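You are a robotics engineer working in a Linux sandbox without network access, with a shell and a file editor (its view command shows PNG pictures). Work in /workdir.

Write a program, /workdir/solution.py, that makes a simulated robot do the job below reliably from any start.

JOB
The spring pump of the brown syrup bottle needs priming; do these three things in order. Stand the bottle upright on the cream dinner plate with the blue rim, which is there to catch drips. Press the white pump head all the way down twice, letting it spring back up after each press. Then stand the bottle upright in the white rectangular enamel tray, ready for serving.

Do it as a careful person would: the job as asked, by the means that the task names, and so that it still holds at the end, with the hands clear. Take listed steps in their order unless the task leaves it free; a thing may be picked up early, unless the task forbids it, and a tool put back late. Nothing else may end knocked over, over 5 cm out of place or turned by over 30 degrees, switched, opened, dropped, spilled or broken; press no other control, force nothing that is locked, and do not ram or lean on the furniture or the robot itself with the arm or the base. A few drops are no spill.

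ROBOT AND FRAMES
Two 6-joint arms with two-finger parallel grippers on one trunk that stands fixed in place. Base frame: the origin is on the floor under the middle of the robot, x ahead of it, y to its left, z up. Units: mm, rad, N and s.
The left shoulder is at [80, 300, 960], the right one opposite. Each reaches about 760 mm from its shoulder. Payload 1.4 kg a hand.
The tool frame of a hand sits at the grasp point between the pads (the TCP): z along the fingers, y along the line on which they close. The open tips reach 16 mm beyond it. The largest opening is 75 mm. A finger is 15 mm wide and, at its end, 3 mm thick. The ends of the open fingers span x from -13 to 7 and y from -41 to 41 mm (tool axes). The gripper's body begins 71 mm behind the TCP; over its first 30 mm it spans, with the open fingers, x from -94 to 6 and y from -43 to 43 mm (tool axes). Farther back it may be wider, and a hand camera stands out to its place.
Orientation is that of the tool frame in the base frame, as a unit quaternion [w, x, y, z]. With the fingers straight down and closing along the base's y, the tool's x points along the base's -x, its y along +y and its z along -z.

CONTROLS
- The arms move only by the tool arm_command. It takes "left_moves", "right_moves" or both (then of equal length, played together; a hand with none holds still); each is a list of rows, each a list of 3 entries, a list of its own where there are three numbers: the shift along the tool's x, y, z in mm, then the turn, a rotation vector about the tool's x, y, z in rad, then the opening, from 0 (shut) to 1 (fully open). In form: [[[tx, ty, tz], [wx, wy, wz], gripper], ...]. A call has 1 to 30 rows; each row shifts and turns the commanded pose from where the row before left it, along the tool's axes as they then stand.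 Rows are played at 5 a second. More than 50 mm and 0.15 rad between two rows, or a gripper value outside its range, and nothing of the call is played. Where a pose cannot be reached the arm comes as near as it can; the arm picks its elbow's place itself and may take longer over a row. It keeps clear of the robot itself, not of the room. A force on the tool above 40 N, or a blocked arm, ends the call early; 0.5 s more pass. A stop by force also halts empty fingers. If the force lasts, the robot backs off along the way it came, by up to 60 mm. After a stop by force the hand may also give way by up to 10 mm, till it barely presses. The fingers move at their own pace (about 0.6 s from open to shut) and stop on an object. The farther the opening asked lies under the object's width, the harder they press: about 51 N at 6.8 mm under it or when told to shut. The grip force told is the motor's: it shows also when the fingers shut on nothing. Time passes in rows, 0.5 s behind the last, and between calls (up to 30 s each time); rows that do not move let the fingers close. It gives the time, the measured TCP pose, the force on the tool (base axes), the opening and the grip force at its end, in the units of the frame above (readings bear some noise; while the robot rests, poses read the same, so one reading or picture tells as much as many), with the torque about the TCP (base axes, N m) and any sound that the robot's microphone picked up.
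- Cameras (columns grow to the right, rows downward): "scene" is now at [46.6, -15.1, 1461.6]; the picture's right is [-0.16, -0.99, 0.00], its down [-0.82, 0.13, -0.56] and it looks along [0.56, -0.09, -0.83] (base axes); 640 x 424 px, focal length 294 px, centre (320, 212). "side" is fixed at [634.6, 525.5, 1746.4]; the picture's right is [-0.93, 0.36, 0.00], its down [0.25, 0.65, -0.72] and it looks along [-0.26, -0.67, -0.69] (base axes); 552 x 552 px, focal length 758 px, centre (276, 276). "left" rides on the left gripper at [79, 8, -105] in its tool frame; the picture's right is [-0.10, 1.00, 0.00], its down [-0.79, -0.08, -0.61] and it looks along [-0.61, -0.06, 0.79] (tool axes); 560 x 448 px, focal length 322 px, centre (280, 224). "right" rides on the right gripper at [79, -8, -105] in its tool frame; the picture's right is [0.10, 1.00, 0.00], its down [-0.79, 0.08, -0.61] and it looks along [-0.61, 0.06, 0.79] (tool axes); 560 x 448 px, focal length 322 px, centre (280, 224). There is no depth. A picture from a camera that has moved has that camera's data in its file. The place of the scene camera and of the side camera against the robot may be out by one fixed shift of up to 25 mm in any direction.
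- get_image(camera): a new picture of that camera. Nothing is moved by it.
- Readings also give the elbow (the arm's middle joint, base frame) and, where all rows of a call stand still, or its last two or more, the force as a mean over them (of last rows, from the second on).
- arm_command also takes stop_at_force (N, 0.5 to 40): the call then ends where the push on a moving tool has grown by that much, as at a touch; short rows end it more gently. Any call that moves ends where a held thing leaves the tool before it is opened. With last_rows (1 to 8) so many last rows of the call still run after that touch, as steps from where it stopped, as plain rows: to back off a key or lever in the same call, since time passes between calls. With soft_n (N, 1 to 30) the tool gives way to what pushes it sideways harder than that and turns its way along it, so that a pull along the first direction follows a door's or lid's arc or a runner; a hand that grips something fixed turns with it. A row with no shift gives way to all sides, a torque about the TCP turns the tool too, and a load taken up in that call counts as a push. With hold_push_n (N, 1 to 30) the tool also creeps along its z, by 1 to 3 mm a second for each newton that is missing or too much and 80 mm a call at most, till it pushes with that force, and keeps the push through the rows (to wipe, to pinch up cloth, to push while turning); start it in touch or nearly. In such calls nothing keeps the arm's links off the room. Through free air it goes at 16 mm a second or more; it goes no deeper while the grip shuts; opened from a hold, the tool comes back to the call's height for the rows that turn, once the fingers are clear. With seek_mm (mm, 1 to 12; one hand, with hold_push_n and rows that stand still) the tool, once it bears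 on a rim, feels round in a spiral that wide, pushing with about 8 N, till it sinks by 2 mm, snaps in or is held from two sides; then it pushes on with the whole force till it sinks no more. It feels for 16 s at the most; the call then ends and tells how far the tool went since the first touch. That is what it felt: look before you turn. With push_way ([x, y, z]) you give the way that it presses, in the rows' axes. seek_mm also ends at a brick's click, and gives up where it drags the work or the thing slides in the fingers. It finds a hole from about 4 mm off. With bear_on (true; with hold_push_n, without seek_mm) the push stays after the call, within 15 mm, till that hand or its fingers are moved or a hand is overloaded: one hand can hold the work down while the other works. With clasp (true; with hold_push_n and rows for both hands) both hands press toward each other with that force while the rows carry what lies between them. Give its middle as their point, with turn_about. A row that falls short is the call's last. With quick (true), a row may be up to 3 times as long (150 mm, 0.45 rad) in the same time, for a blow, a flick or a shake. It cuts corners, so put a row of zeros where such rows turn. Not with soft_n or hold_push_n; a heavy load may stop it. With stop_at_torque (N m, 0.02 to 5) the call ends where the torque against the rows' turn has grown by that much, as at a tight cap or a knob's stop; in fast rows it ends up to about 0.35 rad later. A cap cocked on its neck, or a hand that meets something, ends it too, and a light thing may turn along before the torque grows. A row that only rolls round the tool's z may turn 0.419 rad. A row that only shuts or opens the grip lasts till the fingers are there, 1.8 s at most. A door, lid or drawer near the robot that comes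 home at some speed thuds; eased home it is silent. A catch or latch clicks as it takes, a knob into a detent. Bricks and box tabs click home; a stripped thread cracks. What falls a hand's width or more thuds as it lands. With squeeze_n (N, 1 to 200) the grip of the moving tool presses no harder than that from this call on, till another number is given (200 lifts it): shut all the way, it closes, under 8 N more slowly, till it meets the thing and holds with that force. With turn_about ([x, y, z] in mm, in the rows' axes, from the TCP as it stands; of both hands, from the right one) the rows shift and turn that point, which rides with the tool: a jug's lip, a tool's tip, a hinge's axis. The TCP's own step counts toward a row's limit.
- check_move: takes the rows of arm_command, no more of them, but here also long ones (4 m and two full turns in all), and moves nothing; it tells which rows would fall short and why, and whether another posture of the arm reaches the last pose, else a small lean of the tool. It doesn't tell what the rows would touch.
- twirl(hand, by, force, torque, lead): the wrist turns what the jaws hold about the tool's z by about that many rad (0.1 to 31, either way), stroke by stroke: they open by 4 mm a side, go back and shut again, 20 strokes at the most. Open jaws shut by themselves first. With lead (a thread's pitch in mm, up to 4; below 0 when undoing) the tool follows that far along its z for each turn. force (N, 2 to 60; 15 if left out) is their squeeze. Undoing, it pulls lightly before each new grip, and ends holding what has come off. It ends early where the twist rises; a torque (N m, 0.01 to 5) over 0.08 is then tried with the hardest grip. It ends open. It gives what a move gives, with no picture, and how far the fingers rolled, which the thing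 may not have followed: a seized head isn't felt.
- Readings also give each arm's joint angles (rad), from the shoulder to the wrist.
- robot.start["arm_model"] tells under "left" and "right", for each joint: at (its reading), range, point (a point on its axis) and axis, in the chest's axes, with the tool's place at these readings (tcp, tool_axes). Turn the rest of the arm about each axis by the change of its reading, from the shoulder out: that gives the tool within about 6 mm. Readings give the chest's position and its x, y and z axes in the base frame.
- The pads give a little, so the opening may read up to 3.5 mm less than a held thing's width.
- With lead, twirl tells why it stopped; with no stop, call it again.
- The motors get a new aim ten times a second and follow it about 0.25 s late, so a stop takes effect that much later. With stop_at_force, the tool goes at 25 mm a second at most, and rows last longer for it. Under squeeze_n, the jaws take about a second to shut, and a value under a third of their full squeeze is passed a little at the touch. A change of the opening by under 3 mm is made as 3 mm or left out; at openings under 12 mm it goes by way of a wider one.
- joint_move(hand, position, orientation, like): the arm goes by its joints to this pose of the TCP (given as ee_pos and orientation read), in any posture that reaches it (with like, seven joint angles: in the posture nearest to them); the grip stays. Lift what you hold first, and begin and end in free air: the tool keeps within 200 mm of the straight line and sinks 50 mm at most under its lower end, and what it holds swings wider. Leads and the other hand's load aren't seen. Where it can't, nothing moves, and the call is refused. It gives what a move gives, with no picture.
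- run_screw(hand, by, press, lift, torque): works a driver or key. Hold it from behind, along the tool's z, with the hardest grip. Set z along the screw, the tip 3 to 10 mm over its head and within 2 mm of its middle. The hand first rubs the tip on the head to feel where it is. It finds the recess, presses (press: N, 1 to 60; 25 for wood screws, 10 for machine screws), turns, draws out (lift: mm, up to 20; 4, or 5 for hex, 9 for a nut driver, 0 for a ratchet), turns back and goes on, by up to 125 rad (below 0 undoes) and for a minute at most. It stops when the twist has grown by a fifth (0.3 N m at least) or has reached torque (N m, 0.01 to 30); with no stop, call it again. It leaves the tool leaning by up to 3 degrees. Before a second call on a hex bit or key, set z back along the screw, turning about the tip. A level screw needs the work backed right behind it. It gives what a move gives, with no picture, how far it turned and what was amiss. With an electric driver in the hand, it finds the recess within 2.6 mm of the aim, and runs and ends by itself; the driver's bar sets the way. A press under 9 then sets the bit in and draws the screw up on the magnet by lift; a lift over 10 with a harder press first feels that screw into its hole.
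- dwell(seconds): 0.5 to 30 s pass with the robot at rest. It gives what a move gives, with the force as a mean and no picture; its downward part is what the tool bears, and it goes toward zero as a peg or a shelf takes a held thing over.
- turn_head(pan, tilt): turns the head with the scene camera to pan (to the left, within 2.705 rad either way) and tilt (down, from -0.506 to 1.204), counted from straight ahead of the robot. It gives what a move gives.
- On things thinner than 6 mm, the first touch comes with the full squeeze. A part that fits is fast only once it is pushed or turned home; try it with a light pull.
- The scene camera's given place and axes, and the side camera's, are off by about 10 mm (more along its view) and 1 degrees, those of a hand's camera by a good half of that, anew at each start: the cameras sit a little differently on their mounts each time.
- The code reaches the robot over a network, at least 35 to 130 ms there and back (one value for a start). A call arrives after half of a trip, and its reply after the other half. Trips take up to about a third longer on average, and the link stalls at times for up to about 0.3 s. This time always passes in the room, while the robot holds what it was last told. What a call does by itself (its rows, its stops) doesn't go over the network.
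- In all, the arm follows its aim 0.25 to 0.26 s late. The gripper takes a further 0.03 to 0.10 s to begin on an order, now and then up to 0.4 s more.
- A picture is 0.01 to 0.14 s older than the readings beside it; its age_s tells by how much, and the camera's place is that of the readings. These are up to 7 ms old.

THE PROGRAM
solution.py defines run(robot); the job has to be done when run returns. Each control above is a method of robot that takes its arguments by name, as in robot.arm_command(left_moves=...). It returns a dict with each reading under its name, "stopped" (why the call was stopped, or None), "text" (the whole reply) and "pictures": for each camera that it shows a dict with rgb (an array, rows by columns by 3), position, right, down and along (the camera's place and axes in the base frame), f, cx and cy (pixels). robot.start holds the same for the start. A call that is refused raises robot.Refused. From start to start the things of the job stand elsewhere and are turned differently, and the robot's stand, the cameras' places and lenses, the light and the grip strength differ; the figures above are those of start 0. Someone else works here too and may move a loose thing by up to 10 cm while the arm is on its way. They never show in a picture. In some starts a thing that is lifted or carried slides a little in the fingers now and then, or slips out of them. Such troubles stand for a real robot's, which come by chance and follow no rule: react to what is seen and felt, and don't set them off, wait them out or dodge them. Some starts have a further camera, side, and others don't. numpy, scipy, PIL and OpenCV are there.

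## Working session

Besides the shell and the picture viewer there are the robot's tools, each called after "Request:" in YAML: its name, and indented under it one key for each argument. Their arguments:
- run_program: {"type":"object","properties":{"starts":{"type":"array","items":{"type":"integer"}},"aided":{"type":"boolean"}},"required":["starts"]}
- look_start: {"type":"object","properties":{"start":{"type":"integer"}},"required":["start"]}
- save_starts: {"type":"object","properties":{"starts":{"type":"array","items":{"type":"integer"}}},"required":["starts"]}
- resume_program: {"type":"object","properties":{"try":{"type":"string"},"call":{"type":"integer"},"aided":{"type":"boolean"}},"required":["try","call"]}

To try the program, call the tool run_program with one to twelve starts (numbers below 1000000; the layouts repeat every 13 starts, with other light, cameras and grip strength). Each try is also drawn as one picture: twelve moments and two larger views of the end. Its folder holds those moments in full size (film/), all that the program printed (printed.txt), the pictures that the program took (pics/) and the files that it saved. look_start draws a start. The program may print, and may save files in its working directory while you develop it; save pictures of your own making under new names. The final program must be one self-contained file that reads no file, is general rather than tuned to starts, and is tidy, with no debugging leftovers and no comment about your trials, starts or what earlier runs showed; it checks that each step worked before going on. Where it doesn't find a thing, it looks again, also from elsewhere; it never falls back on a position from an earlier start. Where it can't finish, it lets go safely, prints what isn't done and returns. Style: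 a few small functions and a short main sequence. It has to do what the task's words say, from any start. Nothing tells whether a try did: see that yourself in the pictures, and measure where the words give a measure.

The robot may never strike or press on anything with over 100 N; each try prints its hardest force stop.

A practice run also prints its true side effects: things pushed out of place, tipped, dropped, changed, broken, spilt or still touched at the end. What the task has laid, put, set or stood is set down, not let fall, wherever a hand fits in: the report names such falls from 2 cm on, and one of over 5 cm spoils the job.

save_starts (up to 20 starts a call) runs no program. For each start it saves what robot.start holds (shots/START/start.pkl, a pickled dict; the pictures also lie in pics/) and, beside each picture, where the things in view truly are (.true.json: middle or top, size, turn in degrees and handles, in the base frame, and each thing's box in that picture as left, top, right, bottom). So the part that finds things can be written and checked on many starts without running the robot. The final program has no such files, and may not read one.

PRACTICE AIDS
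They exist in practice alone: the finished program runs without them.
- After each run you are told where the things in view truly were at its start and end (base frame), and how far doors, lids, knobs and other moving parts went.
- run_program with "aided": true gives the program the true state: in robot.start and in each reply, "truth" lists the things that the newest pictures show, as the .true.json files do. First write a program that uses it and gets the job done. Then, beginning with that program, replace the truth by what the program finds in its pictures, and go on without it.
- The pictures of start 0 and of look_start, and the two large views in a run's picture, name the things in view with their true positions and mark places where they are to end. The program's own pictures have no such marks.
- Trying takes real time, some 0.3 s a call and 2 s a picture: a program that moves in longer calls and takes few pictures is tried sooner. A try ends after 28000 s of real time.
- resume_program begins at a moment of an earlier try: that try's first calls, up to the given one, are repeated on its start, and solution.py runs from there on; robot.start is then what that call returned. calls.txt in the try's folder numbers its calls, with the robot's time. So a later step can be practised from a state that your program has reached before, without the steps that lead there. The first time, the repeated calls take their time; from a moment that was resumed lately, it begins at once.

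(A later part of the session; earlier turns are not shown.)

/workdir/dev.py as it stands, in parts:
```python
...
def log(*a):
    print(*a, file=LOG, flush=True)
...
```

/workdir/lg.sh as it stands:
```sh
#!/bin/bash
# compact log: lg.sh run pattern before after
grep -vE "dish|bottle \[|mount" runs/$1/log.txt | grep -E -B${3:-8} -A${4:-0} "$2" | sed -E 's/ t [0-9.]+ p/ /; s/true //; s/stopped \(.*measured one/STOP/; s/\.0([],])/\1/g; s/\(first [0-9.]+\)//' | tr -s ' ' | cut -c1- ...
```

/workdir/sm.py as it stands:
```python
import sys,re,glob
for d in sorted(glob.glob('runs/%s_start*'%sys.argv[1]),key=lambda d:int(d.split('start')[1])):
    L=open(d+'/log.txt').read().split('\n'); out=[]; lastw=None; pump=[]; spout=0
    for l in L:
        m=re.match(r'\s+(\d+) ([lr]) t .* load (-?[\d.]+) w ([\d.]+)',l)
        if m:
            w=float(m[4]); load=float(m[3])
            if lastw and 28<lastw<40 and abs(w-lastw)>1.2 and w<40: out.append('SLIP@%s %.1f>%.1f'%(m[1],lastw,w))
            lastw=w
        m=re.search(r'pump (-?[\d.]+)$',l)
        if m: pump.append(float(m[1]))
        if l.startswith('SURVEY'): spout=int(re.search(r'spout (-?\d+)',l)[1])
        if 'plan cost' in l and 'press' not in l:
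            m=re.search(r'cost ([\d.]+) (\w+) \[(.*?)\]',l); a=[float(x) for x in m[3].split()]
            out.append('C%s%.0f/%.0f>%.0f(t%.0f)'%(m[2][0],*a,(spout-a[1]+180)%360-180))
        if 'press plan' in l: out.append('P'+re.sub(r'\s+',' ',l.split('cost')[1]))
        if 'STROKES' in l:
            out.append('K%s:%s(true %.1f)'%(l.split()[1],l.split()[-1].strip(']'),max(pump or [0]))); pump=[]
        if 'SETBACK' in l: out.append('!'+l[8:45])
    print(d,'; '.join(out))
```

Request:
run_program:
  starts: [26,27,28,29,30,31,32,33,34,35,36,37]
  aided: true

```text
start 26: the program ran to its end; ended at 258 s after 285 calls; force stops 0; side effects: none; picture: runs/020_start26/film.png
truly, at the start (base frame, mm): cocoa syrup bottle middle [421.0, -81.0, 977.0], turned -73.0 degrees; dirty plate middle [505.0, -417.0, 912.0], turned 173.0 degrees; syrup pump middle [399.0, -88.0, 1080.0], slid to -0.0 (shut 0.0, open 16.0); enamel tray middle [496.0, 88.0, 915.0], turned -7.0 degrees
truly, at the end (base frame, mm): cocoa syrup bottle middle [492.0, 86.0, 981.0], turned 71.0 degrees; dirty plate middle [505.0, -417.0, 912.0], turned 173.0 degrees; syrup pump middle [514.0, 78.0, 1084.0], slid to -0.0 (shut 0.0, open 16.0); enamel tray middle [496.0, 88.0, 915.0], turned -7.0 degrees
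truly, parts that move: syrup pump slides from 0 (shut) to 16 (open) mm: -0 at the start, -0 to 16 on the way, -0 at the end
Setback: the bottle may have been moved.
The bottle is primed and stands in the tray.

start 27: the program ran to its end; ended at 402 s after 494 calls; force stops 0; side effects: none; picture: runs/020_start27/film.png
truly, at the start (base frame, mm): cocoa syrup bottle middle [504.0, -47.0, 977.0], turned -62.0 degrees; dirty plate middle [584.0, -318.0, 912.0], turned 125.0 degrees; syrup pump middle [484.0, -58.0, 1080.0], slid to -0.0 (shut 0.0, open 16.0); enamel tray middle [496.0, 313.0, 915.0], turned -51.0 degrees; left window cupboard door middle [408.0, 239.0, 503.0], turned to 0.0 degrees (shut 0.0, open 100.0); right window cupboard door middle [408.0, -204.0, 504.0], turned to 0.0 degrees (shut 0.0, open 88.0)
truly, at the end (base frame, mm): cocoa syrup bottle middle [493.0, 311.0, 981.0], turned 133.0 degrees; dirty plate middle [584.0, -318.0, 912.0], turned 125.0 degrees; syrup pump middle [510.0, 327.0, 1084.0], slid to -0.0 (shut 0.0, open 16.0); enamel tray middle [496.0, 313.0, 915.0], turned -51.0 degrees
truly, parts that move: syrup pump slides from 0 (shut) to 16 (open) mm: -0 at the start, -0 to 16 on the way, -0 at the end; left window cupboard door turns from 0 (shut) to 100 (open) degrees: 0 at the start, 0 to 0 on the way, 0 at the end; right window cupboard door turns from 0 (shut) to 88 (open) degrees: 0 at the start, 0 to 0 on the way, 0 at the end
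Setback: the fingertips are off the pump head.
Setback: the fingertips are off the pump head.
Setback: the fingertips are off the pump head.
The bottle is primed and stands in the tray.

start 28: the program ran to its end; ended at 288 s after 374 calls; force stops 0; side effects: none; picture: runs/020_start28/film.png
truly, at the start (base frame, mm): cocoa syrup bottle middle [501.0, 35.0, 977.0], turned 20.0 degrees; dirty plate middle [606.0, -176.0, 912.0], turned 163.0 degrees; syrup pump middle [509.0, 13.0, 1080.0], slid to -0.0 (shut 0.0, open 16.0); enamel tray middle [494.0, 437.0, 915.0], turned -83.0 degrees; right window cupboard door middle [408.0, -304.0, 504.0], turned to 0.0 degrees (shut 0.0, open 88.0); left window cupboard door middle [408.0, 139.0, 503.0], turned to 0.0 degrees (shut 0.0, open 100.0); top kitchen drawer middle [610.0, 573.0, 752.0], slid to 0.0 (shut 0.0, open 432.0)
truly, at the end (base frame, mm): cocoa syrup bottle middle [500.0, 440.0, 981.0], turned 154.0 degrees; dirty plate middle [606.0, -176.0, 912.0], turned 163.0 degrees; syrup pump middle [510.0, 461.0, 1084.0], slid to -0.0 (shut 0.0, open 16.0); enamel tray middle [494.0, 437.0, 915.0], turned -83.0 degrees
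truly, parts that move: syrup pump slides from 0 (shut) to 16 (open) mm: -0 at the start, -0 to 16 on the way, -0 at the end; right window cupboard door turns from 0 (shut) to 88 (open) degrees: 0 at the start, 0 to 0 on the way, 0 at the end; left window cupboard door turns from 0 (shut) to 100 (open) degrees: 0 at the start, 0 to 0 on the way, 0 at the end; top kitchen drawer slides from 0 (shut) to 432 (open) mm: 0 at the start, 0 to 0 on the way, 0 at the end
Setback: the bottle may have been moved.
Setback: the fingertips are off the pump head.
The bottle is primed and stands in the tray.

start 29: the program ran to its end; ended at 254 s after 295 calls; force stops 0; side effects: none; picture: runs/020_start29/film.png
truly, at the start (base frame, mm): cocoa syrup bottle middle [485.0, 40.0, 977.0], turned -147.0 degrees; dirty plate middle [600.0, -278.0, 912.0], turned 91.0 degrees; syrup pump middle [473.0, 59.0, 1080.0], slid to -0.0 (shut 0.0, open 16.0); enamel tray middle [473.0, 305.0, 915.0], turned -72.0 degrees; right window cupboard door middle [408.0, -304.0, 504.0], turned to 0.0 degrees (shut 0.0, open 88.0); left window cupboard door middle [408.0, 139.0, 503.0], turned to 0.0 degrees (shut 0.0, open 100.0)
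truly, at the end (base frame, mm): cocoa syrup bottle middle [485.0, 285.0, 981.0], turned -144.0 degrees; dirty plate middle [600.0, -278.0, 912.0], turned 91.0 degrees; syrup pump middle [471.0, 303.0, 1084.0], slid to -0.0 (shut 0.0, open 16.0); enamel tray middle [473.0, 305.0, 915.0], turned -72.0 degrees
truly, parts that move: syrup pump slides from 0 (shut) to 16 (open) mm: -0 at the start, -0 to 16 on the way, -0 at the end; right window cupboard door turns from 0 (shut) to 88 (open) degrees: 0 at the start, 0 to 0 on the way, 0 at the end; left window cupboard door turns from 0 (shut) to 100 (open) degrees: 0 at the start, 0 to 0 on the way, 0 at the end; shutter crank turns from 0 (shut) to 3600 (open) degrees: 2614.7 at the start, 2614.7 to 2614.7 on the way, 2614.7 at the end; top kitchen drawer slides from 0 (shut) to 432 (open) mm: 0 at the start, 0 to 0 on the way, 0 at the end
Setback: the bottle may have been moved.
Setback: the bottle may have been moved.
The bottle is primed and stands in the tray.

start 30: the program ran to its end; ended at 254 s after 315 calls; force stops 0; side effects: none; picture: runs/020_start30/film.png
truly, at the start (base frame, mm): cocoa syrup bottle middle [608.0, -24.0, 977.0], turned 89.0 degrees; dirty plate middle [473.0, -305.0, 912.0], turned 95.0 degrees; syrup pump middle [631.0, -24.0, 1080.0], slid to -0.0 (shut 0.0, open 16.0); enamel tray middle [459.0, 285.0, 915.0], turned 43.0 degrees; top kitchen drawer middle [560.0, 523.0, 752.0], slid to 0.0 (shut 0.0, open 432.0)
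truly, at the end (base frame, mm): cocoa syrup bottle middle [444.0, 278.0, 981.0], turned 110.0 degrees; dirty plate middle [473.0, -305.0, 912.0], turned 95.0 degrees; syrup pump middle [466.0, 286.0, 1084.0], slid to -0.0 (shut 0.0, open 16.0); enamel tray middle [459.0, 285.0, 915.0], turned 43.0 degrees
truly, parts that move: syrup pump slides from 0 (shut) to 16 (open) mm: -0 at the start, -0 to 16 on the way, -0 at the end; top kitchen drawer slides from 0 (shut) to 432 (open) mm: 0 at the start, 0 to 0 on the way, 0 at the end
The bottle is primed and stands in the tray.

start 31: the program ran to its end; ended at 226 s after 298 calls; force stops 0; side effects: none; picture: runs/020_start31/film.png
truly, at the start (base frame, mm): cocoa syrup bottle middle [638.0, 77.0, 977.0], turned 152.0 degrees; dirty plate middle [517.0, -259.0, 912.0], turned 86.0 degrees; syrup pump middle [649.0, 97.0, 1080.0], slid to -0.0 (shut 0.0, open 16.0); enamel tray middle [496.0, 319.0, 915.0], turned -134.0 degrees; right window cupboard door middle [408.0, -254.0, 504.0], turned to 0.0 degrees (shut 0.0, open 88.0); top kitchen drawer middle [610.0, 623.0, 752.0], slid to 0.0 (shut 0.0, open 432.0); left window cupboard door middle [408.0, 189.0, 503.0], turned to 0.0 degrees (shut 0.0, open 100.0)
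truly, at the end (base frame, mm): cocoa syrup bottle middle [487.0, 316.0, 981.0], turned 178.0 degrees; dirty plate middle [517.0, -259.0, 912.0], turned 86.0 degrees; syrup pump middle [488.0, 339.0, 1084.0], slid to -0.0 (shut 0.0, open 16.0); enamel tray middle [496.0, 319.0, 915.0], turned -134.0 degrees
truly, parts that move: syrup pump slides from 0 (shut) to 16 (open) mm: -0 at the start, -0 to 16 on the way, -0 at the end; right window cupboard door turns from 0 (shut) to 88 (open) degrees: 0 at the start, 0 to 0 on the way, 0 at the end; top kitchen drawer slides from 0 (shut) to 432 (open) mm: 0 at the start, 0 to 0 on the way, 0 at the end; left window cupboard door turns from 0 (shut) to 100 (open) degrees: 0 at the start, 0 to 0 on the way, 0 at the end
Setback: the fingertips are off the pump head.
The bottle is primed and stands in the tray.

start 32: the program ran to its end; ended at 180 s after 219 calls; force stops 0; side effects: none; picture: runs/020_start32/film.png
truly, at the start (base frame, mm): cocoa syrup bottle middle [632.0, -68.0, 977.0], turned -88.0 degrees; dirty plate middle [561.0, -295.0, 912.0], turned -92.0 degrees; syrup pump middle [609.0, -69.0, 1080.0], slid to -0.0 (shut 0.0, open 16.0); enamel tray middle [527.0, 213.0, 915.0], turned -103.0 degrees; top kitchen drawer middle [610.0, 473.0, 752.0], slid to 0.0 (shut 0.0, open 432.0); right window cupboard door middle [408.0, -404.0, 504.0], turned to 0.0 degrees (shut 0.0, open 88.0)
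truly, at the end (base frame, mm): cocoa syrup bottle middle [528.0, 217.0, 981.0], turned -105.0 degrees; dirty plate middle [561.0, -295.0, 912.0], turned -92.0 degrees; syrup pump middle [506.0, 223.0, 1084.0], slid to -0.0 (shut 0.0, open 16.0); enamel tray middle [527.0, 213.0, 915.0], turned -103.0 degrees
truly, parts that move: syrup pump slides from 0 (shut) to 16 (open) mm: -0 at the start, -0 to 16 on the way, -0 at the end; top kitchen drawer slides from 0 (shut) to 432 (open) mm: 0 at the start, 0 to 0 on the way, 0 at the end; right window cupboard door turns from 0 (shut) to 88 (open) degrees: 0 at the start, 0 to 0 on the way, 0 at the end
The bottle is primed and stands in the tray.

start 33: the program ran to its end; ended at 268 s after 330 calls; force stops 0; side effects: none; picture: runs/020_start33/film.png
truly, at the start (base frame, mm): cocoa syrup bottle middle [463.0, -53.0, 977.0], turned 86.0 degrees; dirty plate middle [581.0, -341.0, 912.0], turned -166.0 degrees; syrup pump middle [486.0, -55.0, 1080.0], slid to -0.0 (shut 0.0, open 16.0); enamel tray middle [516.0, 361.0, 915.0], turned -119.0 degrees; right window cupboard door middle [408.0, -304.0, 504.0], turned to 0.0 degrees (shut 0.0, open 88.0); top kitchen drawer middle [610.0, 573.0, 752.0], slid to 0.0 (shut 0.0, open 432.0); left window cupboard door middle [408.0, 139.0, 503.0], turned to 0.0 degrees (shut 0.0, open 100.0)
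truly, at the end (base frame, mm): cocoa syrup bottle middle [506.0, 357.0, 981.0], turned 142.0 degrees; dirty plate middle [581.0, -341.0, 912.0], turned -166.0 degrees; syrup pump middle [520.0, 375.0, 1084.0], slid to -0.0 (shut 0.0, open 16.0); enamel tray middle [516.0, 361.0, 915.0], turned -119.0 degrees
truly, parts that move: syrup pump slides from 0 (shut) to 16 (open) mm: -0 at the start, -0 to 16 on the way, -0 at the end; right window cupboard door turns from 0 (shut) to 88 (open) degrees: 0 at the start, 0 to 0 on the way, 0 at the end; top kitchen drawer slides from 0 (shut) to 432 (open) mm: 0 at the start, 0 to 0 on the way, 0 at the end; left window cupboard door turns from 0 (shut) to 100 (open) degrees: 0 at the start, 0 to 0 on the way, 0 at the end
The bottle is primed and stands in the tray.

start 34: the program ran to its end; ended at 200 s after 257 calls; force stops 0; side effects: none; picture: runs/020_start34/film.png
truly, at the start (base frame, mm): cocoa syrup bottle middle [413.0, -80.0, 977.0], turned -163.0 degrees; dirty plate middle [431.0, -315.0, 912.0], turned 98.0 degrees; syrup pump middle [406.0, -58.0, 1080.0], slid to -0.0 (shut 0.0, open 16.0); enamel tray middle [459.0, 268.0, 915.0], turned 115.0 degrees; white tub middle [672.0, 110.0, 925.0], turned -90.0 degrees
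truly, at the end (base frame, mm): cocoa syrup bottle middle [476.0, 260.0, 981.0], turned -133.0 degrees; dirty plate middle [431.0, -315.0, 912.0], turned 98.0 degrees; syrup pump middle [460.0, 275.0, 1084.0], slid to -0.0 (shut 0.0, open 16.0); enamel tray middle [459.0, 268.0, 915.0], turned 115.0 degrees
truly, parts that move: syrup pump slides from 0 (shut) to 16 (open) mm: -0 at the start, -0 to 16 on the way, -0 at the end; top kitchen drawer slides from 0 (shut) to 432 (open) mm: 0 at the start, 0 to 0 on the way, 0 at the end
Setback: the bottle has been moved.
The bottle is primed and stands in the tray.

start 35: the program ran to its end; ended at 276 s after 304 calls; force stops 0; side effects: none; picture: runs/020_start35/film.png
truly, at the start (base frame, mm): cocoa syrup bottle middle [472.0, 55.0, 977.0], turned 19.0 degrees; dirty plate middle [467.0, -273.0, 912.0], turned -82.0 degrees; syrup pump middle [479.0, 33.0, 1080.0], slid to -0.0 (shut 0.0, open 16.0); enamel tray middle [502.0, 351.0, 915.0], turned -31.0 degrees; left window cupboard door middle [408.0, 189.0, 503.0], turned to 0.0 degrees (shut 0.0, open 100.0); right window cupboard door middle [408.0, -254.0, 504.0], turned to 0.0 degrees (shut 0.0, open 88.0)
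truly, at the end (base frame, mm): cocoa syrup bottle middle [499.0, 344.0, 981.0], turned 143.0 degrees; dirty plate middle [467.0, -273.0, 912.0], turned -82.0 degrees; syrup pump middle [512.0, 363.0, 1084.0], slid to -0.0 (shut 0.0, open 16.0); enamel tray middle [502.0, 351.0, 915.0], turned -31.0 degrees
truly, parts that move: syrup pump slides from 0 (shut) to 16 (open) mm: -0 at the start, -0 to 16 on the way, -0 at the end; left window cupboard door turns from 0 (shut) to 100 (open) degrees: 0 at the start, 0 to 0 on the way, 0 at the end; right window cupboard door turns from 0 (shut) to 88 (open) degrees: 0 at the start, 0 to 0 on the way, 0 at the end; top kitchen drawer slides from 0 (shut) to 432 (open) mm: 0 at the start, 0 to 0 on the way, 0 at the end
The bottle is primed and stands in the tray.

start 36: the program ran to its end; ended at 263 s after 309 calls; force stops 0; side effects: none; picture: runs/020_start36/film.png
truly, at the start (base frame, mm): cocoa syrup bottle middle [504.0, 22.0, 977.0], turned -137.0 degrees; dirty plate middle [542.0, -326.0, 912.0], turned -62.0 degrees; syrup pump middle [488.0, 39.0, 1080.0], slid to -0.0 (shut 0.0, open 16.0); enamel tray middle [572.0, 254.0, 915.0], turned 12.0 degrees; left window cupboard door middle [408.0, 239.0, 503.0], turned to 0.0 degrees (shut 0.0, open 100.0); right window cupboard door middle [408.0, -204.0, 504.0], turned to 0.0 degrees (shut 0.0, open 88.0)
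truly, at the end (base frame, mm): cocoa syrup bottle middle [577.0, 258.0, 981.0], turned 164.0 degrees; dirty plate middle [542.0, -326.0, 912.0], turned -62.0 degrees; syrup pump middle [584.0, 280.0, 1084.0], slid to -0.0 (shut 0.0, open 16.0); enamel tray middle [572.0, 254.0, 915.0], turned 12.0 degrees
truly, parts that move: syrup pump slides from 0 (shut) to 16 (open) mm: -0 at the start, -0 to 16 on the way, -0 at the end; left window cupboard door turns from 0 (shut) to 100 (open) degrees: 0 at the start, 0 to 0 on the way, 0 at the end; right window cupboard door turns from 0 (shut) to 88 (open) degrees: 0 at the start, 0 to 0 on the way, 0 at the end
Setback: the bottle may have been moved.
The bottle is primed and stands in the tray.

start 37: the program ran to its end; ended at 339 s after 373 calls; force stops 0; side effects: none; picture: runs/020_start37/film.png
truly, at the start (base frame, mm): cocoa syrup bottle middle [541.0, -45.0, 977.0], turned 65.0 degrees; dirty plate middle [689.0, -293.0, 912.0], turned 30.0 degrees; syrup pump middle [562.0, -55.0, 1080.0], slid to -0.0 (shut 0.0, open 16.0); enamel tray middle [592.0, 277.0, 915.0], turned 9.0 degrees; right window cupboard door middle [508.0, -304.0, 504.0], turned to 0.0 degrees (shut 0.0, open 88.0)
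truly, at the end (base frame, mm): cocoa syrup bottle middle [576.0, 273.0, 981.0], turned 127.0 degrees; dirty plate middle [689.0, -293.0, 912.0], turned 30.0 degrees; syrup pump middle [594.0, 286.0, 1084.0], slid to -0.0 (shut 0.0, open 16.0); enamel tray middle [592.0, 277.0, 915.0], turned 9.0 degrees
truly, parts that move: syrup pump slides from 0 (shut) to 16 (open) mm: -0 at the start, -0 to 16 on the way, -0 at the end; right window cupboard door turns from 0 (shut) to 88 (open) degrees: 0 at the start, 0 to 0 on the way, 0 at the end; top kitchen drawer slides from 0 (shut) to 432 (open) mm: 0 at the start, 0 to 0 on the way, 0 at the end
Setback: the hand's camera does not make out the bottle.
Setback: the hand's camera does not make out the bottle.
The bottle is primed and stands in the tray.
```

```bash
cd /workdir; python3 sm.py 020 | sed 's/runs\/020_//'
```

```text
start26 Cl7/-85>-20(t-79); Cr7/-10>5(t-88); !the bottle may have been moved; Cr14/-25>5(t-75); P 0.6 right [45. 5.]; K1:13.9(true 16.0); K2:14.3(true 16.0); Cr14/5>55(t-73)
start27 Cl14/-70>-5(t-82); Cr7/0>5(t-88); P 1.6 right [37. 5.]; K0:12.8(true 16.0); !the fingertips are off the pump head; P 1.7 right [ 25. -40.]; K1:14.8(true 16.0); !the fingertips are off the pump head; Cr14/5>-10(t-43); P 1.8 right [ 37. -20.]; K1:5.7(true 16.0); !the fingertips are off the pump head; P 2.6 right [37. 5.]; K2:15.1(true 16.0); Cr14/-35>70(t-63); Cl14/-50>-15(t58)
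start28 Cr14/10>35(t-82); !the bottle may have been moved; Cr14/-5>35(t-67); P 1.4 right [30. 45.]; K0:10.6(true 14.8); !the fingertips are off the pump head; P 1.3 right [30. 30.]; K1:14.3(true 16.0); K2:14.1(true 16.0); Cr14/25>75(t-69); SLIP@265 35.7>30.7; Cl14/-55>0(t59)
start29 Cr14/55>20(t71); !the bottle may have been moved; Cr14/40>20(t82); !the bottle may have been moved; Cr14/70>20(t52); P 1.2 right [37. 20.]; K1:15.7(true 16.0); K2:14.6(true 16.0); Cr0/15>70(t59)
start30 Cr14/60>10(t-62); SLIP@30 35.0>36.7; SLIP@31 36.7>29.9; Cr14/30>15(t-56); SLIP@106 36.0>30.3; P 0.3 right [45. 30.]; K1:16.2(true 16.0); K2:15.9(true 16.0); Cr0/30>70(t-60); SLIP@258 35.0>30.9
start31 Cl0/-30>-60(t90); P 0.8 right [37. 20.]; K0:12.6(true 16.0); !the fingertips are off the pump head; P 0.8 right [45. 5.]; K1:15.3(true 16.0); K2:15.2(true 16.0); Cl0/-65>-10(t95)
start32 Cr0/75>15(t105); P 0.8 right [30. 30.]; K1:15.2(true 16.0); K2:15.2(true 16.0); Cr0/25>65(t95)
start33 Cr14/55>15(t-61); Cr14/20>15(t-62); P 0.8 right [37. 20.]; K1:14.4(true 16.0); K2:14.7(true 16.0); Cr14/15>50(t-61); Cl14/-75>-10(t61)
start34 Cr14/35>10(t73); !the bottle has been moved; Cr14/50>10(t58); P 0.3 right [53. 5.]; K1:17.4(true 16.0); K2:15.9(true 16.0); Cr0/5>70(t61)
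start35 Cr14/10>15(t-82); P 0.3 right [45. 20.]; K1:15.5(true 16.0); K2:15.2(true 16.0); Cr14/15>60(t-73); SLIP@198 35.1>30.4; Cl14/-50>-10(t62)
start36 Cr14/55>0(t81); P 1.1 right [37. 0.]; K1:15.2(true 16.0); K2:15.2(true 16.0); Cr14/0>25(t72); Cl7/10>-20(t90); !the bottle may have been moved; Cl0/5>-20(t93)
start37 Cr7/40>20(t-64); !the hand's camera does not make out t; Cr14/55>20(t-81); !the hand's camera does not make out t; Cr14/35>20(t-61); Cr7/20>20(t-64); P 2.9 right [20. 25.]; K1:14.1(true 16.0); K2:14.3(true 16.0); Cr14/20>70(t-58); Cl14/-55>-20(t59)
```

```bash
cd /workdir && cat > st.sh <<'E'
#!/bin/bash
# strokes of a run, compact
grep -vE "dish|bottle \[|mount" runs/$1/log.txt | awk '/press plan/{on=1} /SURVEY/{on=0} on' | python3 -c "
import sys,re
load=None
for l in sys.stdin:
    m=re.match(r'\s+(\d+) [lr] t .* p \[(.*?)\] az .* err \[(.*?)\] load (-?[\d.]+) w \S+ (.*?) ?\| true \[(.*?)\] tilt (\d+) yaw (\S+) pump (\S+)',l)
    if m: load=float(m[4]); last=m; continue
    m=re.match(r'\s+sight (\d+) \[(.*?)\] jump.*lean \[(.*?)\] sunk (\S+) sup (\S+).*true \[(.*?)\] tilt (\d+) yaw (\S+) pump (\S+)',l)
    if m and load is not None and abs(float(m[2].split()[0]))<40: print(m[1],'L%.0f'%load,'way',' '.join(m[2].split()),'lean',' '.join(m[3].split()),'sunk',m[4],'s',m[5],'|',m[6].replace(',',''),'t',m[7],'y',m[8],'p',m[9])
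    elif 'STROKES' in l or 'SETBACK' in l or 'plan' in l: print(' '.join(l.split())[:60])
"
E
chmod +x st.sh; ./st.sh 020_start27 | head -48; echo; ./st.sh 020_start31 | head -18; echo; ./st.sh 020_start28 | head -17
```

```text
press plan cost 1.6 right [37. 5.]
143 L0 way 8.1 -0.5 -64.4 lean 0.8 2.2 sunk -0.0 s 0.59 | 584.0 -303.0 982.0 t 0 y 8.0 p -0.0
145 L-2 way 14.4 -0.8 -57. lean 0.7 2.7 sunk -0.7 s 0.63 | 584.0 -303.0 982.0 t 0 y 8.0 p -0.0
147 L-4 way 10. -0.8 -57.2 lean 0.9 2.2 sunk -1.2 s 0.63 | 584.0 -303.0 982.0 t 0 y 8.0 p -0.0
149 L-6 way 11.3 -0.5 -56.6 lean 0.6 1.8 sunk -0.4 s 0.66 | 584.0 -303.0 982.0 t 0 y 8.0 p 1.1
151 L-8 way 12.1 -0.6 -53.5 lean 0.8 1.5 sunk 2.6 s 0.66 | 584.0 -303.0 982.0 t 0 y 8.0 p 4.3
153 L-10 way 15.1 -1.1 -51.8 lean 0.4 3. sunk 4.2 s 0.67 | 584.0 -303.0 982.0 t 0 y 8.0 p 5.5
155 L-12 way 15.7 -1.7 -48.2 lean 0.8 2.5 sunk 7.7 s 0.65 | 584.0 -303.0 982.0 t 0 y 8.0 p 9.0
157 L-14 way 17.7 -1.9 -45.7 lean 0.9 2.4 sunk 10.5 s 0.64 | 584.0 -303.0 982.0 t 0 y 8.0 p 12.1
159 L-16 way 19.8 -1.8 -43.3 lean 0.7 2.5 sunk 12.8 s 0.65 | 584.0 -303.0 982.0 t 0 y 8.0 p 14.6
161 L-18 way 23.2 -1.8 -42.6 lean 0.4 2.4 sunk 14.2 s 0.63 | 584.0 -303.0 982.0 t 0 y 8.0 p 16.0
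STROKES 0 [-8. -8. -8. -0.9 -1. -0.5 2.7 4.3 7.9 10.5 12.8]
SETBACK the fingertips are off the pump head
press plan cost 1.7 right [ 25. -40.]
189 L0 way 14.3 0.6 -61.9 lean 0. 3. sunk -0.0 s 0.54 | 584.0 -303.0 982.0 t 0 y 8.0 p -0.0
191 L-2 way 15.6 -1.2 -55.6 lean 0.4 2.1 sunk -1.4 s 0.58 | 584.0 -303.0 982.0 t 0 y 8.0 p -0.0
193 L-4 way 11.8 -4.3 -55.1 lean -0.2 2.8 sunk -0.7 s 0.58 | 584.0 -303.0 982.0 t 0 y 8.0 p -0.0
195 L-6 way 12.7 -1.3 -54.5 lean -0.1 2.5 sunk -0.1 s 0.58 | 584.0 -303.0 982.0 t 0 y 8.0 p 0.7
197 L-8 way 14.5 0.6 -51.7 lean 0.1 2.7 sunk 2.5 s 0.59 | 584.0 -303.0 982.0 t 0 y 8.0 p 3.6
199 L-10 way 15.8 1.8 -49.4 lean 0.2 2.5 sunk 4.7 s 0.61 | 584.0 -303.0 982.0 t 0 y 8.0 p 5.9
201 L-12 way 15.7 2.3 -46. lean -0.2 3.4 sunk 8.0 s 0.64 | 584.0 -303.0 982.0 t 0 y 8.0 p 9.4
203 L-14 way 16.7 3.2 -43.3 lean -0.4 4.5 sunk 10.6 s 0.60 | 584.0 -303.0 982.0 t 0 y 8.0 p 11.8
205 L-16 way 17.4 4.4 -40.9 lean -0.4 4.2 sunk 13.1 s 0.64 | 584.0 -303.0 982.0 t 0 y 8.0 p 14.3
207 L-18 way 15.8 4.2 -39.1 lean -0.9 4.6 sunk 15.0 s 0.66 | 584.0 -303.0 982.0 t 0 y 8.0 p 16.0
209 L-20 way 32.2 9.4 -41.1 lean -1.7 2.5 sunk 11.6 s 0.56 | 584.0 -303.0 982.0 t 0 y 8.0 p 16.0
STROKES 1 [-8. -8. -8. -1.7 -1.2 -0.6 2.2 4.5 7.9 10.6 13. 1
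SETBACK the fingertips are off the pump head
press plan cost 1.8 right [ 37. -20.]
293 L0 way 10.7 0.1 -66.3 lean 0. 1.1 sunk -0.0 s 0.54 | 580.0 -303.0 982.0 t 0 y -7.0 p -0.0
295 L-2 way 15.4 1.5 -57. lean 0.3 0.7 sunk 0.1 s 0.54 | 580.0 -303.0 982.0 t 0 y -7.0 p -0.0
297 L-4 way 12.1 0.2 -57.5 lean 0.4 -0.5 sunk -0.7 s 0.52 | 580.0 -303.0 982.0 t 0 y -7.0 p -0.0
299 L-6 way 12.1 1.1 -55.5 lean 0.4 0.5 sunk 1.1 s 0.53 | 580.0 -303.0 982.0 t 0 y -7.0 p 1.2
301 L-8 way 17.5 2.6 -53.6 lean -0.2 2.6 sunk 3.6 s 0.52 | 580.0 -303.0 982.0 t 0 y -7.0 p 3.5
303 L-10 way 15.8 2.7 -50.4 lean -0.2 2.7 sunk 5.6 s 0.52 | 580.0 -303.0 982.0 t 0 y -7.0 p 5.9
305 L-12 way 23.6 4.8 -48.9 lean -0.8 4.8 sunk 7.5 s 0.54 | 580.0 -303.0 982.0 t 0 y -7.0 p 8.8
STROKES 1 [-8. -8. -8. -0.9 -1.4 0.6 2.5 5.7]
SETBACK the fingertips are off the pump head
press plan cost 2.6 right [37. 5.]
332 L0 way 8.3 0.4 -65.9 lean -0.1 1.3 sunk -0.0 s 0.61 | 580.0 -303.0 982.0 t 0 y -7.0 p -0.0
334 L-2 way 13.9 -1.1 -56.7 lean 0.5 2.9 sunk -0.4 s 0.66 | 580.0 -303.0 982.0 t 0 y -7.0 p -0.0
336 L-4 way 10.4 -0.9 -56.9 lean 0.5 2.6 sunk -0.8 s 0.66 | 580.0 -303.0 982.0 t 0 y -7.0 p -0.0
338 L-6 way 10.8 -0.9 -56.3 lean 0.6 2.3 sunk -0.3 s 0.67 | 580.0 -303.0 982.0 t 0 y -7.0 p 0.9
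340 L-8 way 12.6 -0.7 -53.1 lean 0.5 2.1 sunk 2.9 s 0.68 | 580.0 -303.0 982.0 t 0 y -7.0 p 4.4
342 L-10 way 15. -0.8 -51.4 lean 0.5 2.6 sunk 4.7 s 0.65 | 580.0 -303.0 982.0 t 0 y -7.0 p 6.2
344 L-12 way 14.1 -1.1 -47.2 lean 0.6 2.9 sunk 8.7 s 0.67 | 580.0 -303.0 982.0 t 0 y -7.0 p 9.7
346 L-14 way 17. -2.1 -45.1 lean 0.6 2.4 sunk 10.8 s 0.67 | 580.0 -303.0 982.0 t 0 y -7.0 p 11.9
348 L-16 way 16.9 -2. -42.4 lean 0.5 3.2 sunk 13.3 s 0.70 | 580.0 -303.0 982.0 t 0 y -7.0 p 14.4
350 L-18 way 18.9 -2.3 -40.7 lean 0.7 3.7 sunk 14.8 s 0.68 | 580.0 -303.0 982.0 t 0 y -7.0 p 16.0

press plan cost 0.8 right [37. 20.]
89 L0 way 1.8 0.5 -65.8 lean 0. 3.6 sunk -0.0 s 0.64 | 510.0 -267.0 982.0 t 0 y 122.0 p -0.0
91 L0 way 2.1 0.9 -65.1 lean -0.1 3.9 sunk -0.0 s 0.65 | 510.0 -267.0 982.0 t 0 y 122.0 p -0.0
93 L0 way 2.7 -0. -59.8 lean -1.7 3.5 sunk -0.0 s 0.64 | 510.0 -267.0 982.0 t 0 y 122.0 p -0.0
95 L0 way 5.7 -1.1 -62.3 lean -0.6 4.7 sunk -0.0 s 0.70 | 510.0 -267.0 982.0 t 0 y 122.0 p -0.0
98 L-2 way 12.7 -2.1 -56.3 lean -0.6 5.4 sunk 0.0 s 0.68 | 510.0 -267.0 982.0 t 0 y 122.0 p -0.0
100 L-4 way 13.8 -2.9 -57. lean 0.2 5.2 sunk -0.9 s 0.69 | 510.0 -267.0 982.0 t 0 y 122.0 p -0.0
102 L-6 way 10.5 -1.4 -56.2 lean -0.7 5.5 sunk -0.2 s 0.70 | 510.0 -267.0 982.0 t 0 y 122.0 p -0.0
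104 L-8 way 14.8 -3.1 -54.8 lean -0. 5.7 sunk 1.2 s 0.71 | 510.0 -267.0 982.0 t 0 y 122.0 p 2.0
106 L-10 way 16.5 -3.1 -53. lean -0.4 6.1 sunk 3.2 s 0.72 | 510.0 -267.0 982.0 t 0 y 122.0 p 4.2
108 L-12 way 16.6 -3.3 -50. lean -0.4 6.2 sunk 5.9 s 0.72 | 510.0 -267.0 982.0 t 0 y 122.0 p 6.6
110 L-14 way 17.1 -3.2 -47.4 lean -0.5 6.6 sunk 8.2 s 0.74 | 510.0 -267.0 982.0 t 0 y 122.0 p 9.3
112 L-16 way 20.6 -4. -46.5 lean 0.2 6.9 sunk 10.0 s 0.68 | 510.0 -267.0 982.0 t 0 y 122.0 p 11.0
114 L-18 way 21.3 -4. -43.5 lean -0.2 7.2 sunk 12.0 s 0.66 | 510.0 -267.0 982.0 t 0 y 122.0 p 13.4
116 L-20 way 26. -5. -41.4 lean 0.6 7. sunk 14.4 s 0.68 | 510.0 -267.0 982.0 t 0 y 122.0 p 16.0
STROKES 0 [-8. -8. -8. -0.1 -0.9 -0.1 1.3 3.1 6.1 8.8 9.6 12
SETBACK the fingertips are off the pump head
press plan cost 0.8 right [45. 5.]

press plan cost 1.4 right [30. 45.]
107 L0 way 7.1 4.3 -63.6 lean -0.7 3.3 sunk -0.0 s 0.63 | 588.0 -178.0 982.0 t 0 y 44.0 p -0.0
109 L0 way 7.3 4.1 -62.1 lean -1.6 4.2 sunk -0.0 s 0.66 | 588.0 -178.0 982.0 t 0 y 44.0 p -0.0
111 L0 way 7.5 2. -56.5 lean -1.1 3.4 sunk 0.0 s 0.59 | 588.0 -178.0 982.0 t 0 y 44.0 p -0.0
113 L0 way 8.6 1.2 -56.6 lean -1.1 3.4 sunk 0.0 s 0.57 | 588.0 -178.0 982.0 t 0 y 44.0 p -0.0
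115 L0 way 9. -0.4 -60.6 lean -1.5 4.6 sunk -0.0 s 0.71 | 588.0 -178.0 982.0 t 0 y 44.0 p -0.0
117 L-2 way 11.4 -1.4 -56.4 lean -1.4 4.8 sunk 2.8 s 0.59 | 588.0 -178.0 982.0 t 0 y 44.0 p -0.0
119 L-4 way 12. -2.1 -56.3 lean -1. 4.7 sunk 2.6 s 0.62 | 588.0 -178.0 982.0 t 0 y 44.0 p -0.0
121 L-6 way 10.4 -2.2 -55.8 lean -1.2 4.7 sunk 3.1 s 0.63 | 588.0 -178.0 982.0 t 0 y 44.0 p 0.2
123 L-8 way 14.2 -4.6 -54.2 lean -0.8 4.6 sunk 3.5 s 0.62 | 588.0 -178.0 982.0 t 0 y 44.0 p 2.1
125 L-10 way 13.8 -5.2 -51.6 lean -0.6 4.5 sunk 5.7 s 0.63 | 588.0 -178.0 982.0 t 0 y 44.0 p 4.8
127 L-12 way 16.1 -5.4 -49.2 lean -0.5 5.4 sunk 7.2 s 0.57 | 588.0 -178.0 982.0 t 0 y 44.0 p 7.2
129 L-14 way 15.3 -5.8 -46.5 lean -0.8 7.6 sunk 9.4 s 0.61 | 588.0 -178.0 982.0 t 0 y 44.0 p 10.0
131 L-16 way 22.4 -6.3 -44.3 lean -1.3 8.5 sunk 10.8 s 0.60 | 588.0 -178.0 982.0 t 0 y 44.0 p 12.1
133 L-18 way 24.2 -7.4 -41.5 lean -0.8 8.6 sunk 12.7 s 0.57 | 588.0 -178.0 982.0 t 0 y 44.0 p 14.8
STROKES 0 [-8. -8. -8. -1.5 -1.4 -0.9 0.7 3.3 5.7 8.4 10.6]
SETBACK the fingertips are off the pump head
```

```bash
cd /workdir && cat > t_drift.py <<'E'
import re,glob,numpy as np
np.set_printoptions(precision=1,suppress=True,linewidth=200)
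rows=[]
for d in sorted(glob.glob('runs/01[89]_start*')+glob.glob('runs/02*_start*')):
    cur=[]
    for l in open(d+'/log.txt'):
        m=re.match(r'\s+(\d+) [lr] t .* p \[(.*?)\] az (-?\d+) pi (-?\d+) err \[(.*?)\] load (-?[\d.]+)',l)
        if m: az,pi,err,load=np.radians(int(m[3])),int(m[4]),np.array(m[5].split(),float),float(m[6]); continue
        m=re.match(r'\s+sight (\d+) \[(.*?)\] jump.*lean \[(.*?)\] sunk (\S+) sup (\S+).*pump (\S+)',l)
        if m and load<0:
            way=np.array(m[2].split(),float); p=np.radians(pi)
            ex=err[0]*np.cos(az)+err[1]*np.sin(az); ey=-err[0]*np.sin(az)+err[1]*np.cos(az)
            cur.append((load,way[0]-(16*np.cos(p)-6*np.sin(p)),way[1],ex,ey,float(m[6]),float(m[3].split()[1])))
        if 'STROKES' in l and cur:
            a=np.array(cur); cur=[]
            f=lambda k:np.polyfit(-a[:,0],a[:,k],1)
            print(d[5:].replace('start',''),'az%4.0f pi%3d L%3.0f'%(np.degrees(az),pi,-a[-1,0]),'x0 %4.1f xe %4.1f dx/N %.2f | y0 %4.1f dy/N %5.2f | readx/N %5.2f ready/N %5.2f lean/N %.2f'%(f(1)[1],np.polyval(f(1),-a[-1,0]),f(1)[0],f(2)[1],f(2)[0],f(3)[0],f(4)[0],f(6)[0]))
E
python3 t_drift.py | awk '{k=$1$2$3$4$5; if(k!=p) print; p=k}'
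```

```text
018_10 az   0 pi 45 L 20 x0  4.4 xe  3.2 dx/N -0.06 | y0 -1.1 dy/N -0.00 | readx/N -0.27 ready/N  0.01 lean/N 0.16
018_11 az  25 pi 20 L 22 x0 -2.7 xe 10.1 dx/N 0.58 | y0  4.3 dy/N -0.37 | readx/N -0.50 ready/N  0.28 lean/N 0.29
018_11 az -35 pi 10 L 22 x0 -1.3 xe  0.5 dx/N 0.08 | y0  0.0 dy/N  0.21 | readx/N -0.19 ready/N -0.20 lean/N 0.19
018_2 az  55 pi 25 L 22 x0 -2.3 xe 11.0 dx/N 0.60 | y0  6.6 dy/N -0.30 | readx/N -0.34 ready/N  0.33 lean/N 0.19
018_6 az  30 pi 30 L 22 x0 -1.5 xe -0.3 dx/N 0.06 | y0  2.9 dy/N -0.33 | readx/N -0.38 ready/N  0.29 lean/N 0.03
018_8 az  10 pi 53 L 22 x0  1.4 xe  2.2 dx/N 0.04 | y0  1.8 dy/N -0.01 | readx/N -0.26 ready/N -0.03 lean/N 0.11
018_9 az  25 pi 45 L 20 x0  5.1 xe  4.2 dx/N -0.05 | y0 -1.4 dy/N -0.07 | readx/N -0.27 ready/N  0.07 lean/N 0.12
019_1 az   5 pi 37 L 20 x0  1.0 xe 10.0 dx/N 0.45 | y0  0.5 dy/N -0.15 | readx/N -0.75 ready/N  0.07 lean/N 0.09
019_12 az  25 pi 53 L 20 x0  1.1 xe  0.3 dx/N -0.04 | y0 -0.7 dy/N  0.02 | readx/N -0.26 ready/N  0.07 lean/N 0.07
019_2 az  50 pi 25 L 22 x0  1.7 xe  7.5 dx/N 0.26 | y0  6.5 dy/N -0.46 | readx/N -0.36 ready/N  0.34 lean/N 0.18
019_4 az  30 pi 45 L 20 x0 -4.4 xe  4.8 dx/N 0.46 | y0  1.4 dy/N -0.37 | readx/N -0.55 ready/N  0.39 lean/N 0.22
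019_5 az  15 pi 45 L 22 x0 -2.4 xe  4.4 dx/N 0.31 | y0 -1.2 dy/N -0.05 | readx/N -0.46 ready/N  0.04 lean/N 0.16
019_7 az  15 pi 37 L 22 x0  1.3 xe  6.2 dx/N 0.22 | y0 -0.2 dy/N -0.23 | readx/N -0.50 ready/N  0.20 lean/N 0.10
020_26 az   5 pi 45 L 18 x0 -0.8 xe  1.8 dx/N 0.14 | y0  1.7 dy/N -0.07 | readx/N -0.28 ready/N -0.03 lean/N 0.09
020_27 az   5 pi 37 L 18 x0 -0.4 xe 11.7 dx/N 0.68 | y0 -0.3 dy/N -0.09 | readx/N -0.82 ready/N  0.08 lean/N 0.02
020_27 az -40 pi 25 L 20 x0 -2.1 xe 10.5 dx/N 0.63 | y0 -4.5 dy/N  0.58 | readx/N -0.37 ready/N -0.51 lean/N 0.09
020_27 az -20 pi 37 L 12 x0  1.2 xe 11.0 dx/N 0.82 | y0 -0.4 dy/N  0.36 | readx/N -0.49 ready/N -0.23 lean/N 0.46
020_27 az   5 pi 37 L 22 x0  0.3 xe 11.5 dx/N 0.51 | y0 -0.3 dy/N -0.10 | readx/N -0.74 ready/N  0.08 lean/N 0.07
020_28 az  45 pi 30 L 18 x0 -3.2 xe 11.0 dx/N 0.78 | y0 -0.8 dy/N -0.37 | readx/N -0.51 ready/N  0.36 lean/N 0.28
020_28 az  30 pi 30 L 22 x0  5.1 xe  8.6 dx/N 0.16 | y0  4.2 dy/N -0.32 | readx/N -0.58 ready/N  0.17 lean/N 0.01
020_29 az  20 pi 37 L 22 x0 -0.9 xe  8.9 dx/N 0.44 | y0 -0.3 dy/N -0.24 | readx/N -0.69 ready/N  0.15 lean/N 0.16
020_30 az  30 pi 45 L 24 x0 -0.9 xe -1.0 dx/N -0.01 | y0 -1.7 dy/N -0.01 | readx/N -0.19 ready/N  0.05 lean/N 0.10
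020_31 az  20 pi 37 L 20 x0  0.2 xe 14.1 dx/N 0.70 | y0 -1.6 dy/N -0.14 | readx/N -0.69 ready/N  0.12 lean/N 0.12
020_31 az   5 pi 45 L 26 x0 -1.8 xe  9.0 dx/N 0.42 | y0 -2.4 dy/N  0.12 | readx/N -0.55 ready/N -0.14 lean/N 0.09
020_32 az  30 pi 30 L 20 x0  0.8 xe  2.6 dx/N 0.09 | y0  3.2 dy/N -0.35 | readx/N -0.43 ready/N  0.27 lean/N 0.06
020_33 az  20 pi 37 L 20 x0 -3.0 xe  5.7 dx/N 0.44 | y0 -1.4 dy/N -0.23 | readx/N -0.56 ready/N  0.23 lean/N -0.05
020_34 az   5 pi 53 L 28 x0  2.5 xe -0.2 dx/N -0.09 | y0  2.3 dy/N -0.01 | readx/N -0.20 ready/N -0.04 lean/N 0.01
020_35 az  20 pi 45 L 26 x0 -0.2 xe  0.9 dx/N 0.04 | y0 -1.0 dy/N -0.05 | readx/N -0.21 ready/N  0.02 lean/N 0.20
020_36 az   0 pi 37 L 22 x0  1.3 xe  7.8 dx/N 0.30 | y0  0.4 dy/N -0.19 | readx/N -0.67 ready/N  0.14 lean/N 0.12
020_37 az  25 pi 20 L 20 x0  1.0 xe  9.5 dx/N 0.42 | y0  2.2 dy/N -0.29 | readx/N -0.37 ready/N  0.19 lean/N 0.13
```

```bash
cd /workdir && ./lg.sh 020_start37 SETBACK 200 0 | grep -E "sight|SETBACK|plan|offset|SURVEY" | cut -c1-150 | head -40; for s in 26 28 29 36; do echo == $s; ./lg.sh 020_start$s "may have" 5 0 | grep -E "confirm|held|sight" | cut -c1-150; done
```

```text
SURVEY 4 foot [544.9 -48.3 900. ] spout -24 plate [ 703.8 -305.6 905. ] tray [581.1 273. 907. ] rel plate [-159. 257.3] rel tray [ -36.2 -321.3]
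 plan cost 5.1 right [ 7. 40. 20.] [ 692.4 -295.9 905. ] 213 relays
 sight 10 [211.1 7.3 -33.4] jump [24.7 6.2 -0.5] lean [ 2.2 -6.2] sunk -0.0 sup 0.69 | [541, -45, 977] tilt 0 yaw 65.0 pump -0.0
 offset [ 13. 18.6 -22.5]
 sight 14 [ 65. 16.2 -33.1] jump [-54.4 18.8 -38. ] lean [1.7 0.1] sunk 0.0 sup 0.35 | [595, -121, 977] tilt 1 yaw 63.0 pump -0.0
 sight 15 [ 70.1 16.7 -33.5] jump [-48.8 19. -37.3] lean [ 1.1 -0.8] sunk 0.0 sup 0.35 | [594, -120, 977] tilt 0 yaw 63.0 pump -0.0
SETBACK the hand's camera does not make out the bottle
SURVEY 25 foot [ 601.5 -123.8 900. ] spout -26 plate [ 704.4 -306. 905. ] tray [ 697.5 -277.4 907. ] rel plate [-102.9 182.1] rel tray [-95.9 153.6]
 plan cost 5.5 right [14. 55. 20.] [ 696.9 -293. 905. ] 202 relays
 sight 29 [168.4 8.8 -15.4] jump [-20.7 7.7 2.2] lean [ 1. -1.1] sunk 0.0 sup 0.60 | [594, -120, 977] tilt 0 yaw 63.0 pump -0.0
 offset [ -5.6 5.7 -21.7]
 sight 32 [129.9 -0.9 10.5] jump [14.1 -0. 6.4] lean [-0.3 0.8] sunk -0.0 sup 0.59 | [594, -120, 977] tilt 0 yaw 63.0 pump -0.0
 sight 35 [69.4 -1.8 11.1] jump [ 2.1 -0.8 9.7] lean [ 0.9 -3.3] sunk -0.0 sup 0.65 | [594, -120, 977] tilt 0 yaw 63.0 pump -0.0
 sight 38 [14. 5. 3.3] jump [-10.9 2.9 4.3] lean [0.5 0.2] sunk -0.0 sup 0.42 | [594, -120, 977] tilt 0 yaw 63.0 pump -0.0
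 sight 39 [57.6 5.2 34.1] jump [32.8 3.3 35.1] lean [-0.2 0. ] sunk 0.0 sup 0.42 | [594, -120, 977] tilt 0 yaw 63.0 pump -0.0
SETBACK the hand's camera does not make out the bottle
== 26
 sight 77 [30.6 2.4 10.8] jump [3.9 0.5 2.4] lean [-0.3 -1.2] sunk -0.0 sup 0.65 | [412, -228, 977] tilt 0 yaw -7.0 pump -0.0
 sight 79 [2.1 0.2 3.4] jump [0.8 1.4 1.8] lean [-0.9 -0.9] sunk -0.0 sup 0.57 | [412, -228, 977] tilt 0 yaw -7.0 pump -0.0
 confirm [32.2 -6.5 4.6] [32.2 -6.5]
 held [2.5 0. 0. ] score 1.13
== 28
 sight 20 [22.2 -0.6 0.6] jump [-1.1 1.1 3.5] lean [-1. 2.] sunk 0.0 sup 0.65 | [501, 35, 977] tilt 0 yaw 20.0 pump -0.0
 sight 22 [1.5 1.1 3.2] jump [1.5 0.1 2. ] lean [0.9 0.9] sunk 0.0 sup 0.63 | [501, 35, 977] tilt 0 yaw 20.0 pump -0.0
 confirm [ 18.2 -37. 7.2] [ 18.2 -37. ]
 held [-5. -5. 0.] score 0.69
== 29
 sight 29 [-2. -0.5 5.2] jump [-1.1 -0.3 0.5] lean [-0.3 2.1] sunk 0.0 sup 0.62 | [450, 98, 977] tilt 0 yaw -148.0 pump -0.0
 sight 31 [-0.7 -0.8 1. ] jump [-0.7 0.1 0.5] lean [-0.1 1.9] sunk 0.0 sup 0.60 | [450, 98, 977] tilt 0 yaw -148.0 pump -0.0
 confirm [-36.6 65.4 12.7] [-36.6 65.4]
 sight 59 [-1.4 -0.3 7.1] jump [5.4 0.9 4.6] lean [0.1 0.2] sunk -0.0 sup 0.54 | [450, 98, 977] tilt 0 yaw -148.0 pump -0.0
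 sight 61 [-4.8 -0.4 3.6] jump [-4.8 -0.7 -1.7] lean [0.7 1.2] sunk 0.0 sup 0.58 | [450, 98, 977] tilt 0 yaw -148.0 pump -0.0
 confirm [-3.7 4.6 10.6] [ 32.9 -60.8]
 held [0. 2.5 0. ] score 0.89
== 36
 sight 232 [34.4 -3.4 -3.4] jump [7.7 1. 4.9] lean [-0.4 0. ] sunk -0.0 sup 0.68 | [528, -40, 977] tilt 0 yaw -172.0 pump -0.0
 sight 234 [-1.1 1. -2.6] jump [0.2 1.5 1. ] lean [-0.7 0.2] sunk 0.0 sup 0.61 | [528, -40, 977] tilt 0 yaw -172.0 pump -0.0
 confirm [-53.9 -18.8 17.9] [-53.9 -18.8]
 held [12.5 10. 0. ] score 0.64
```

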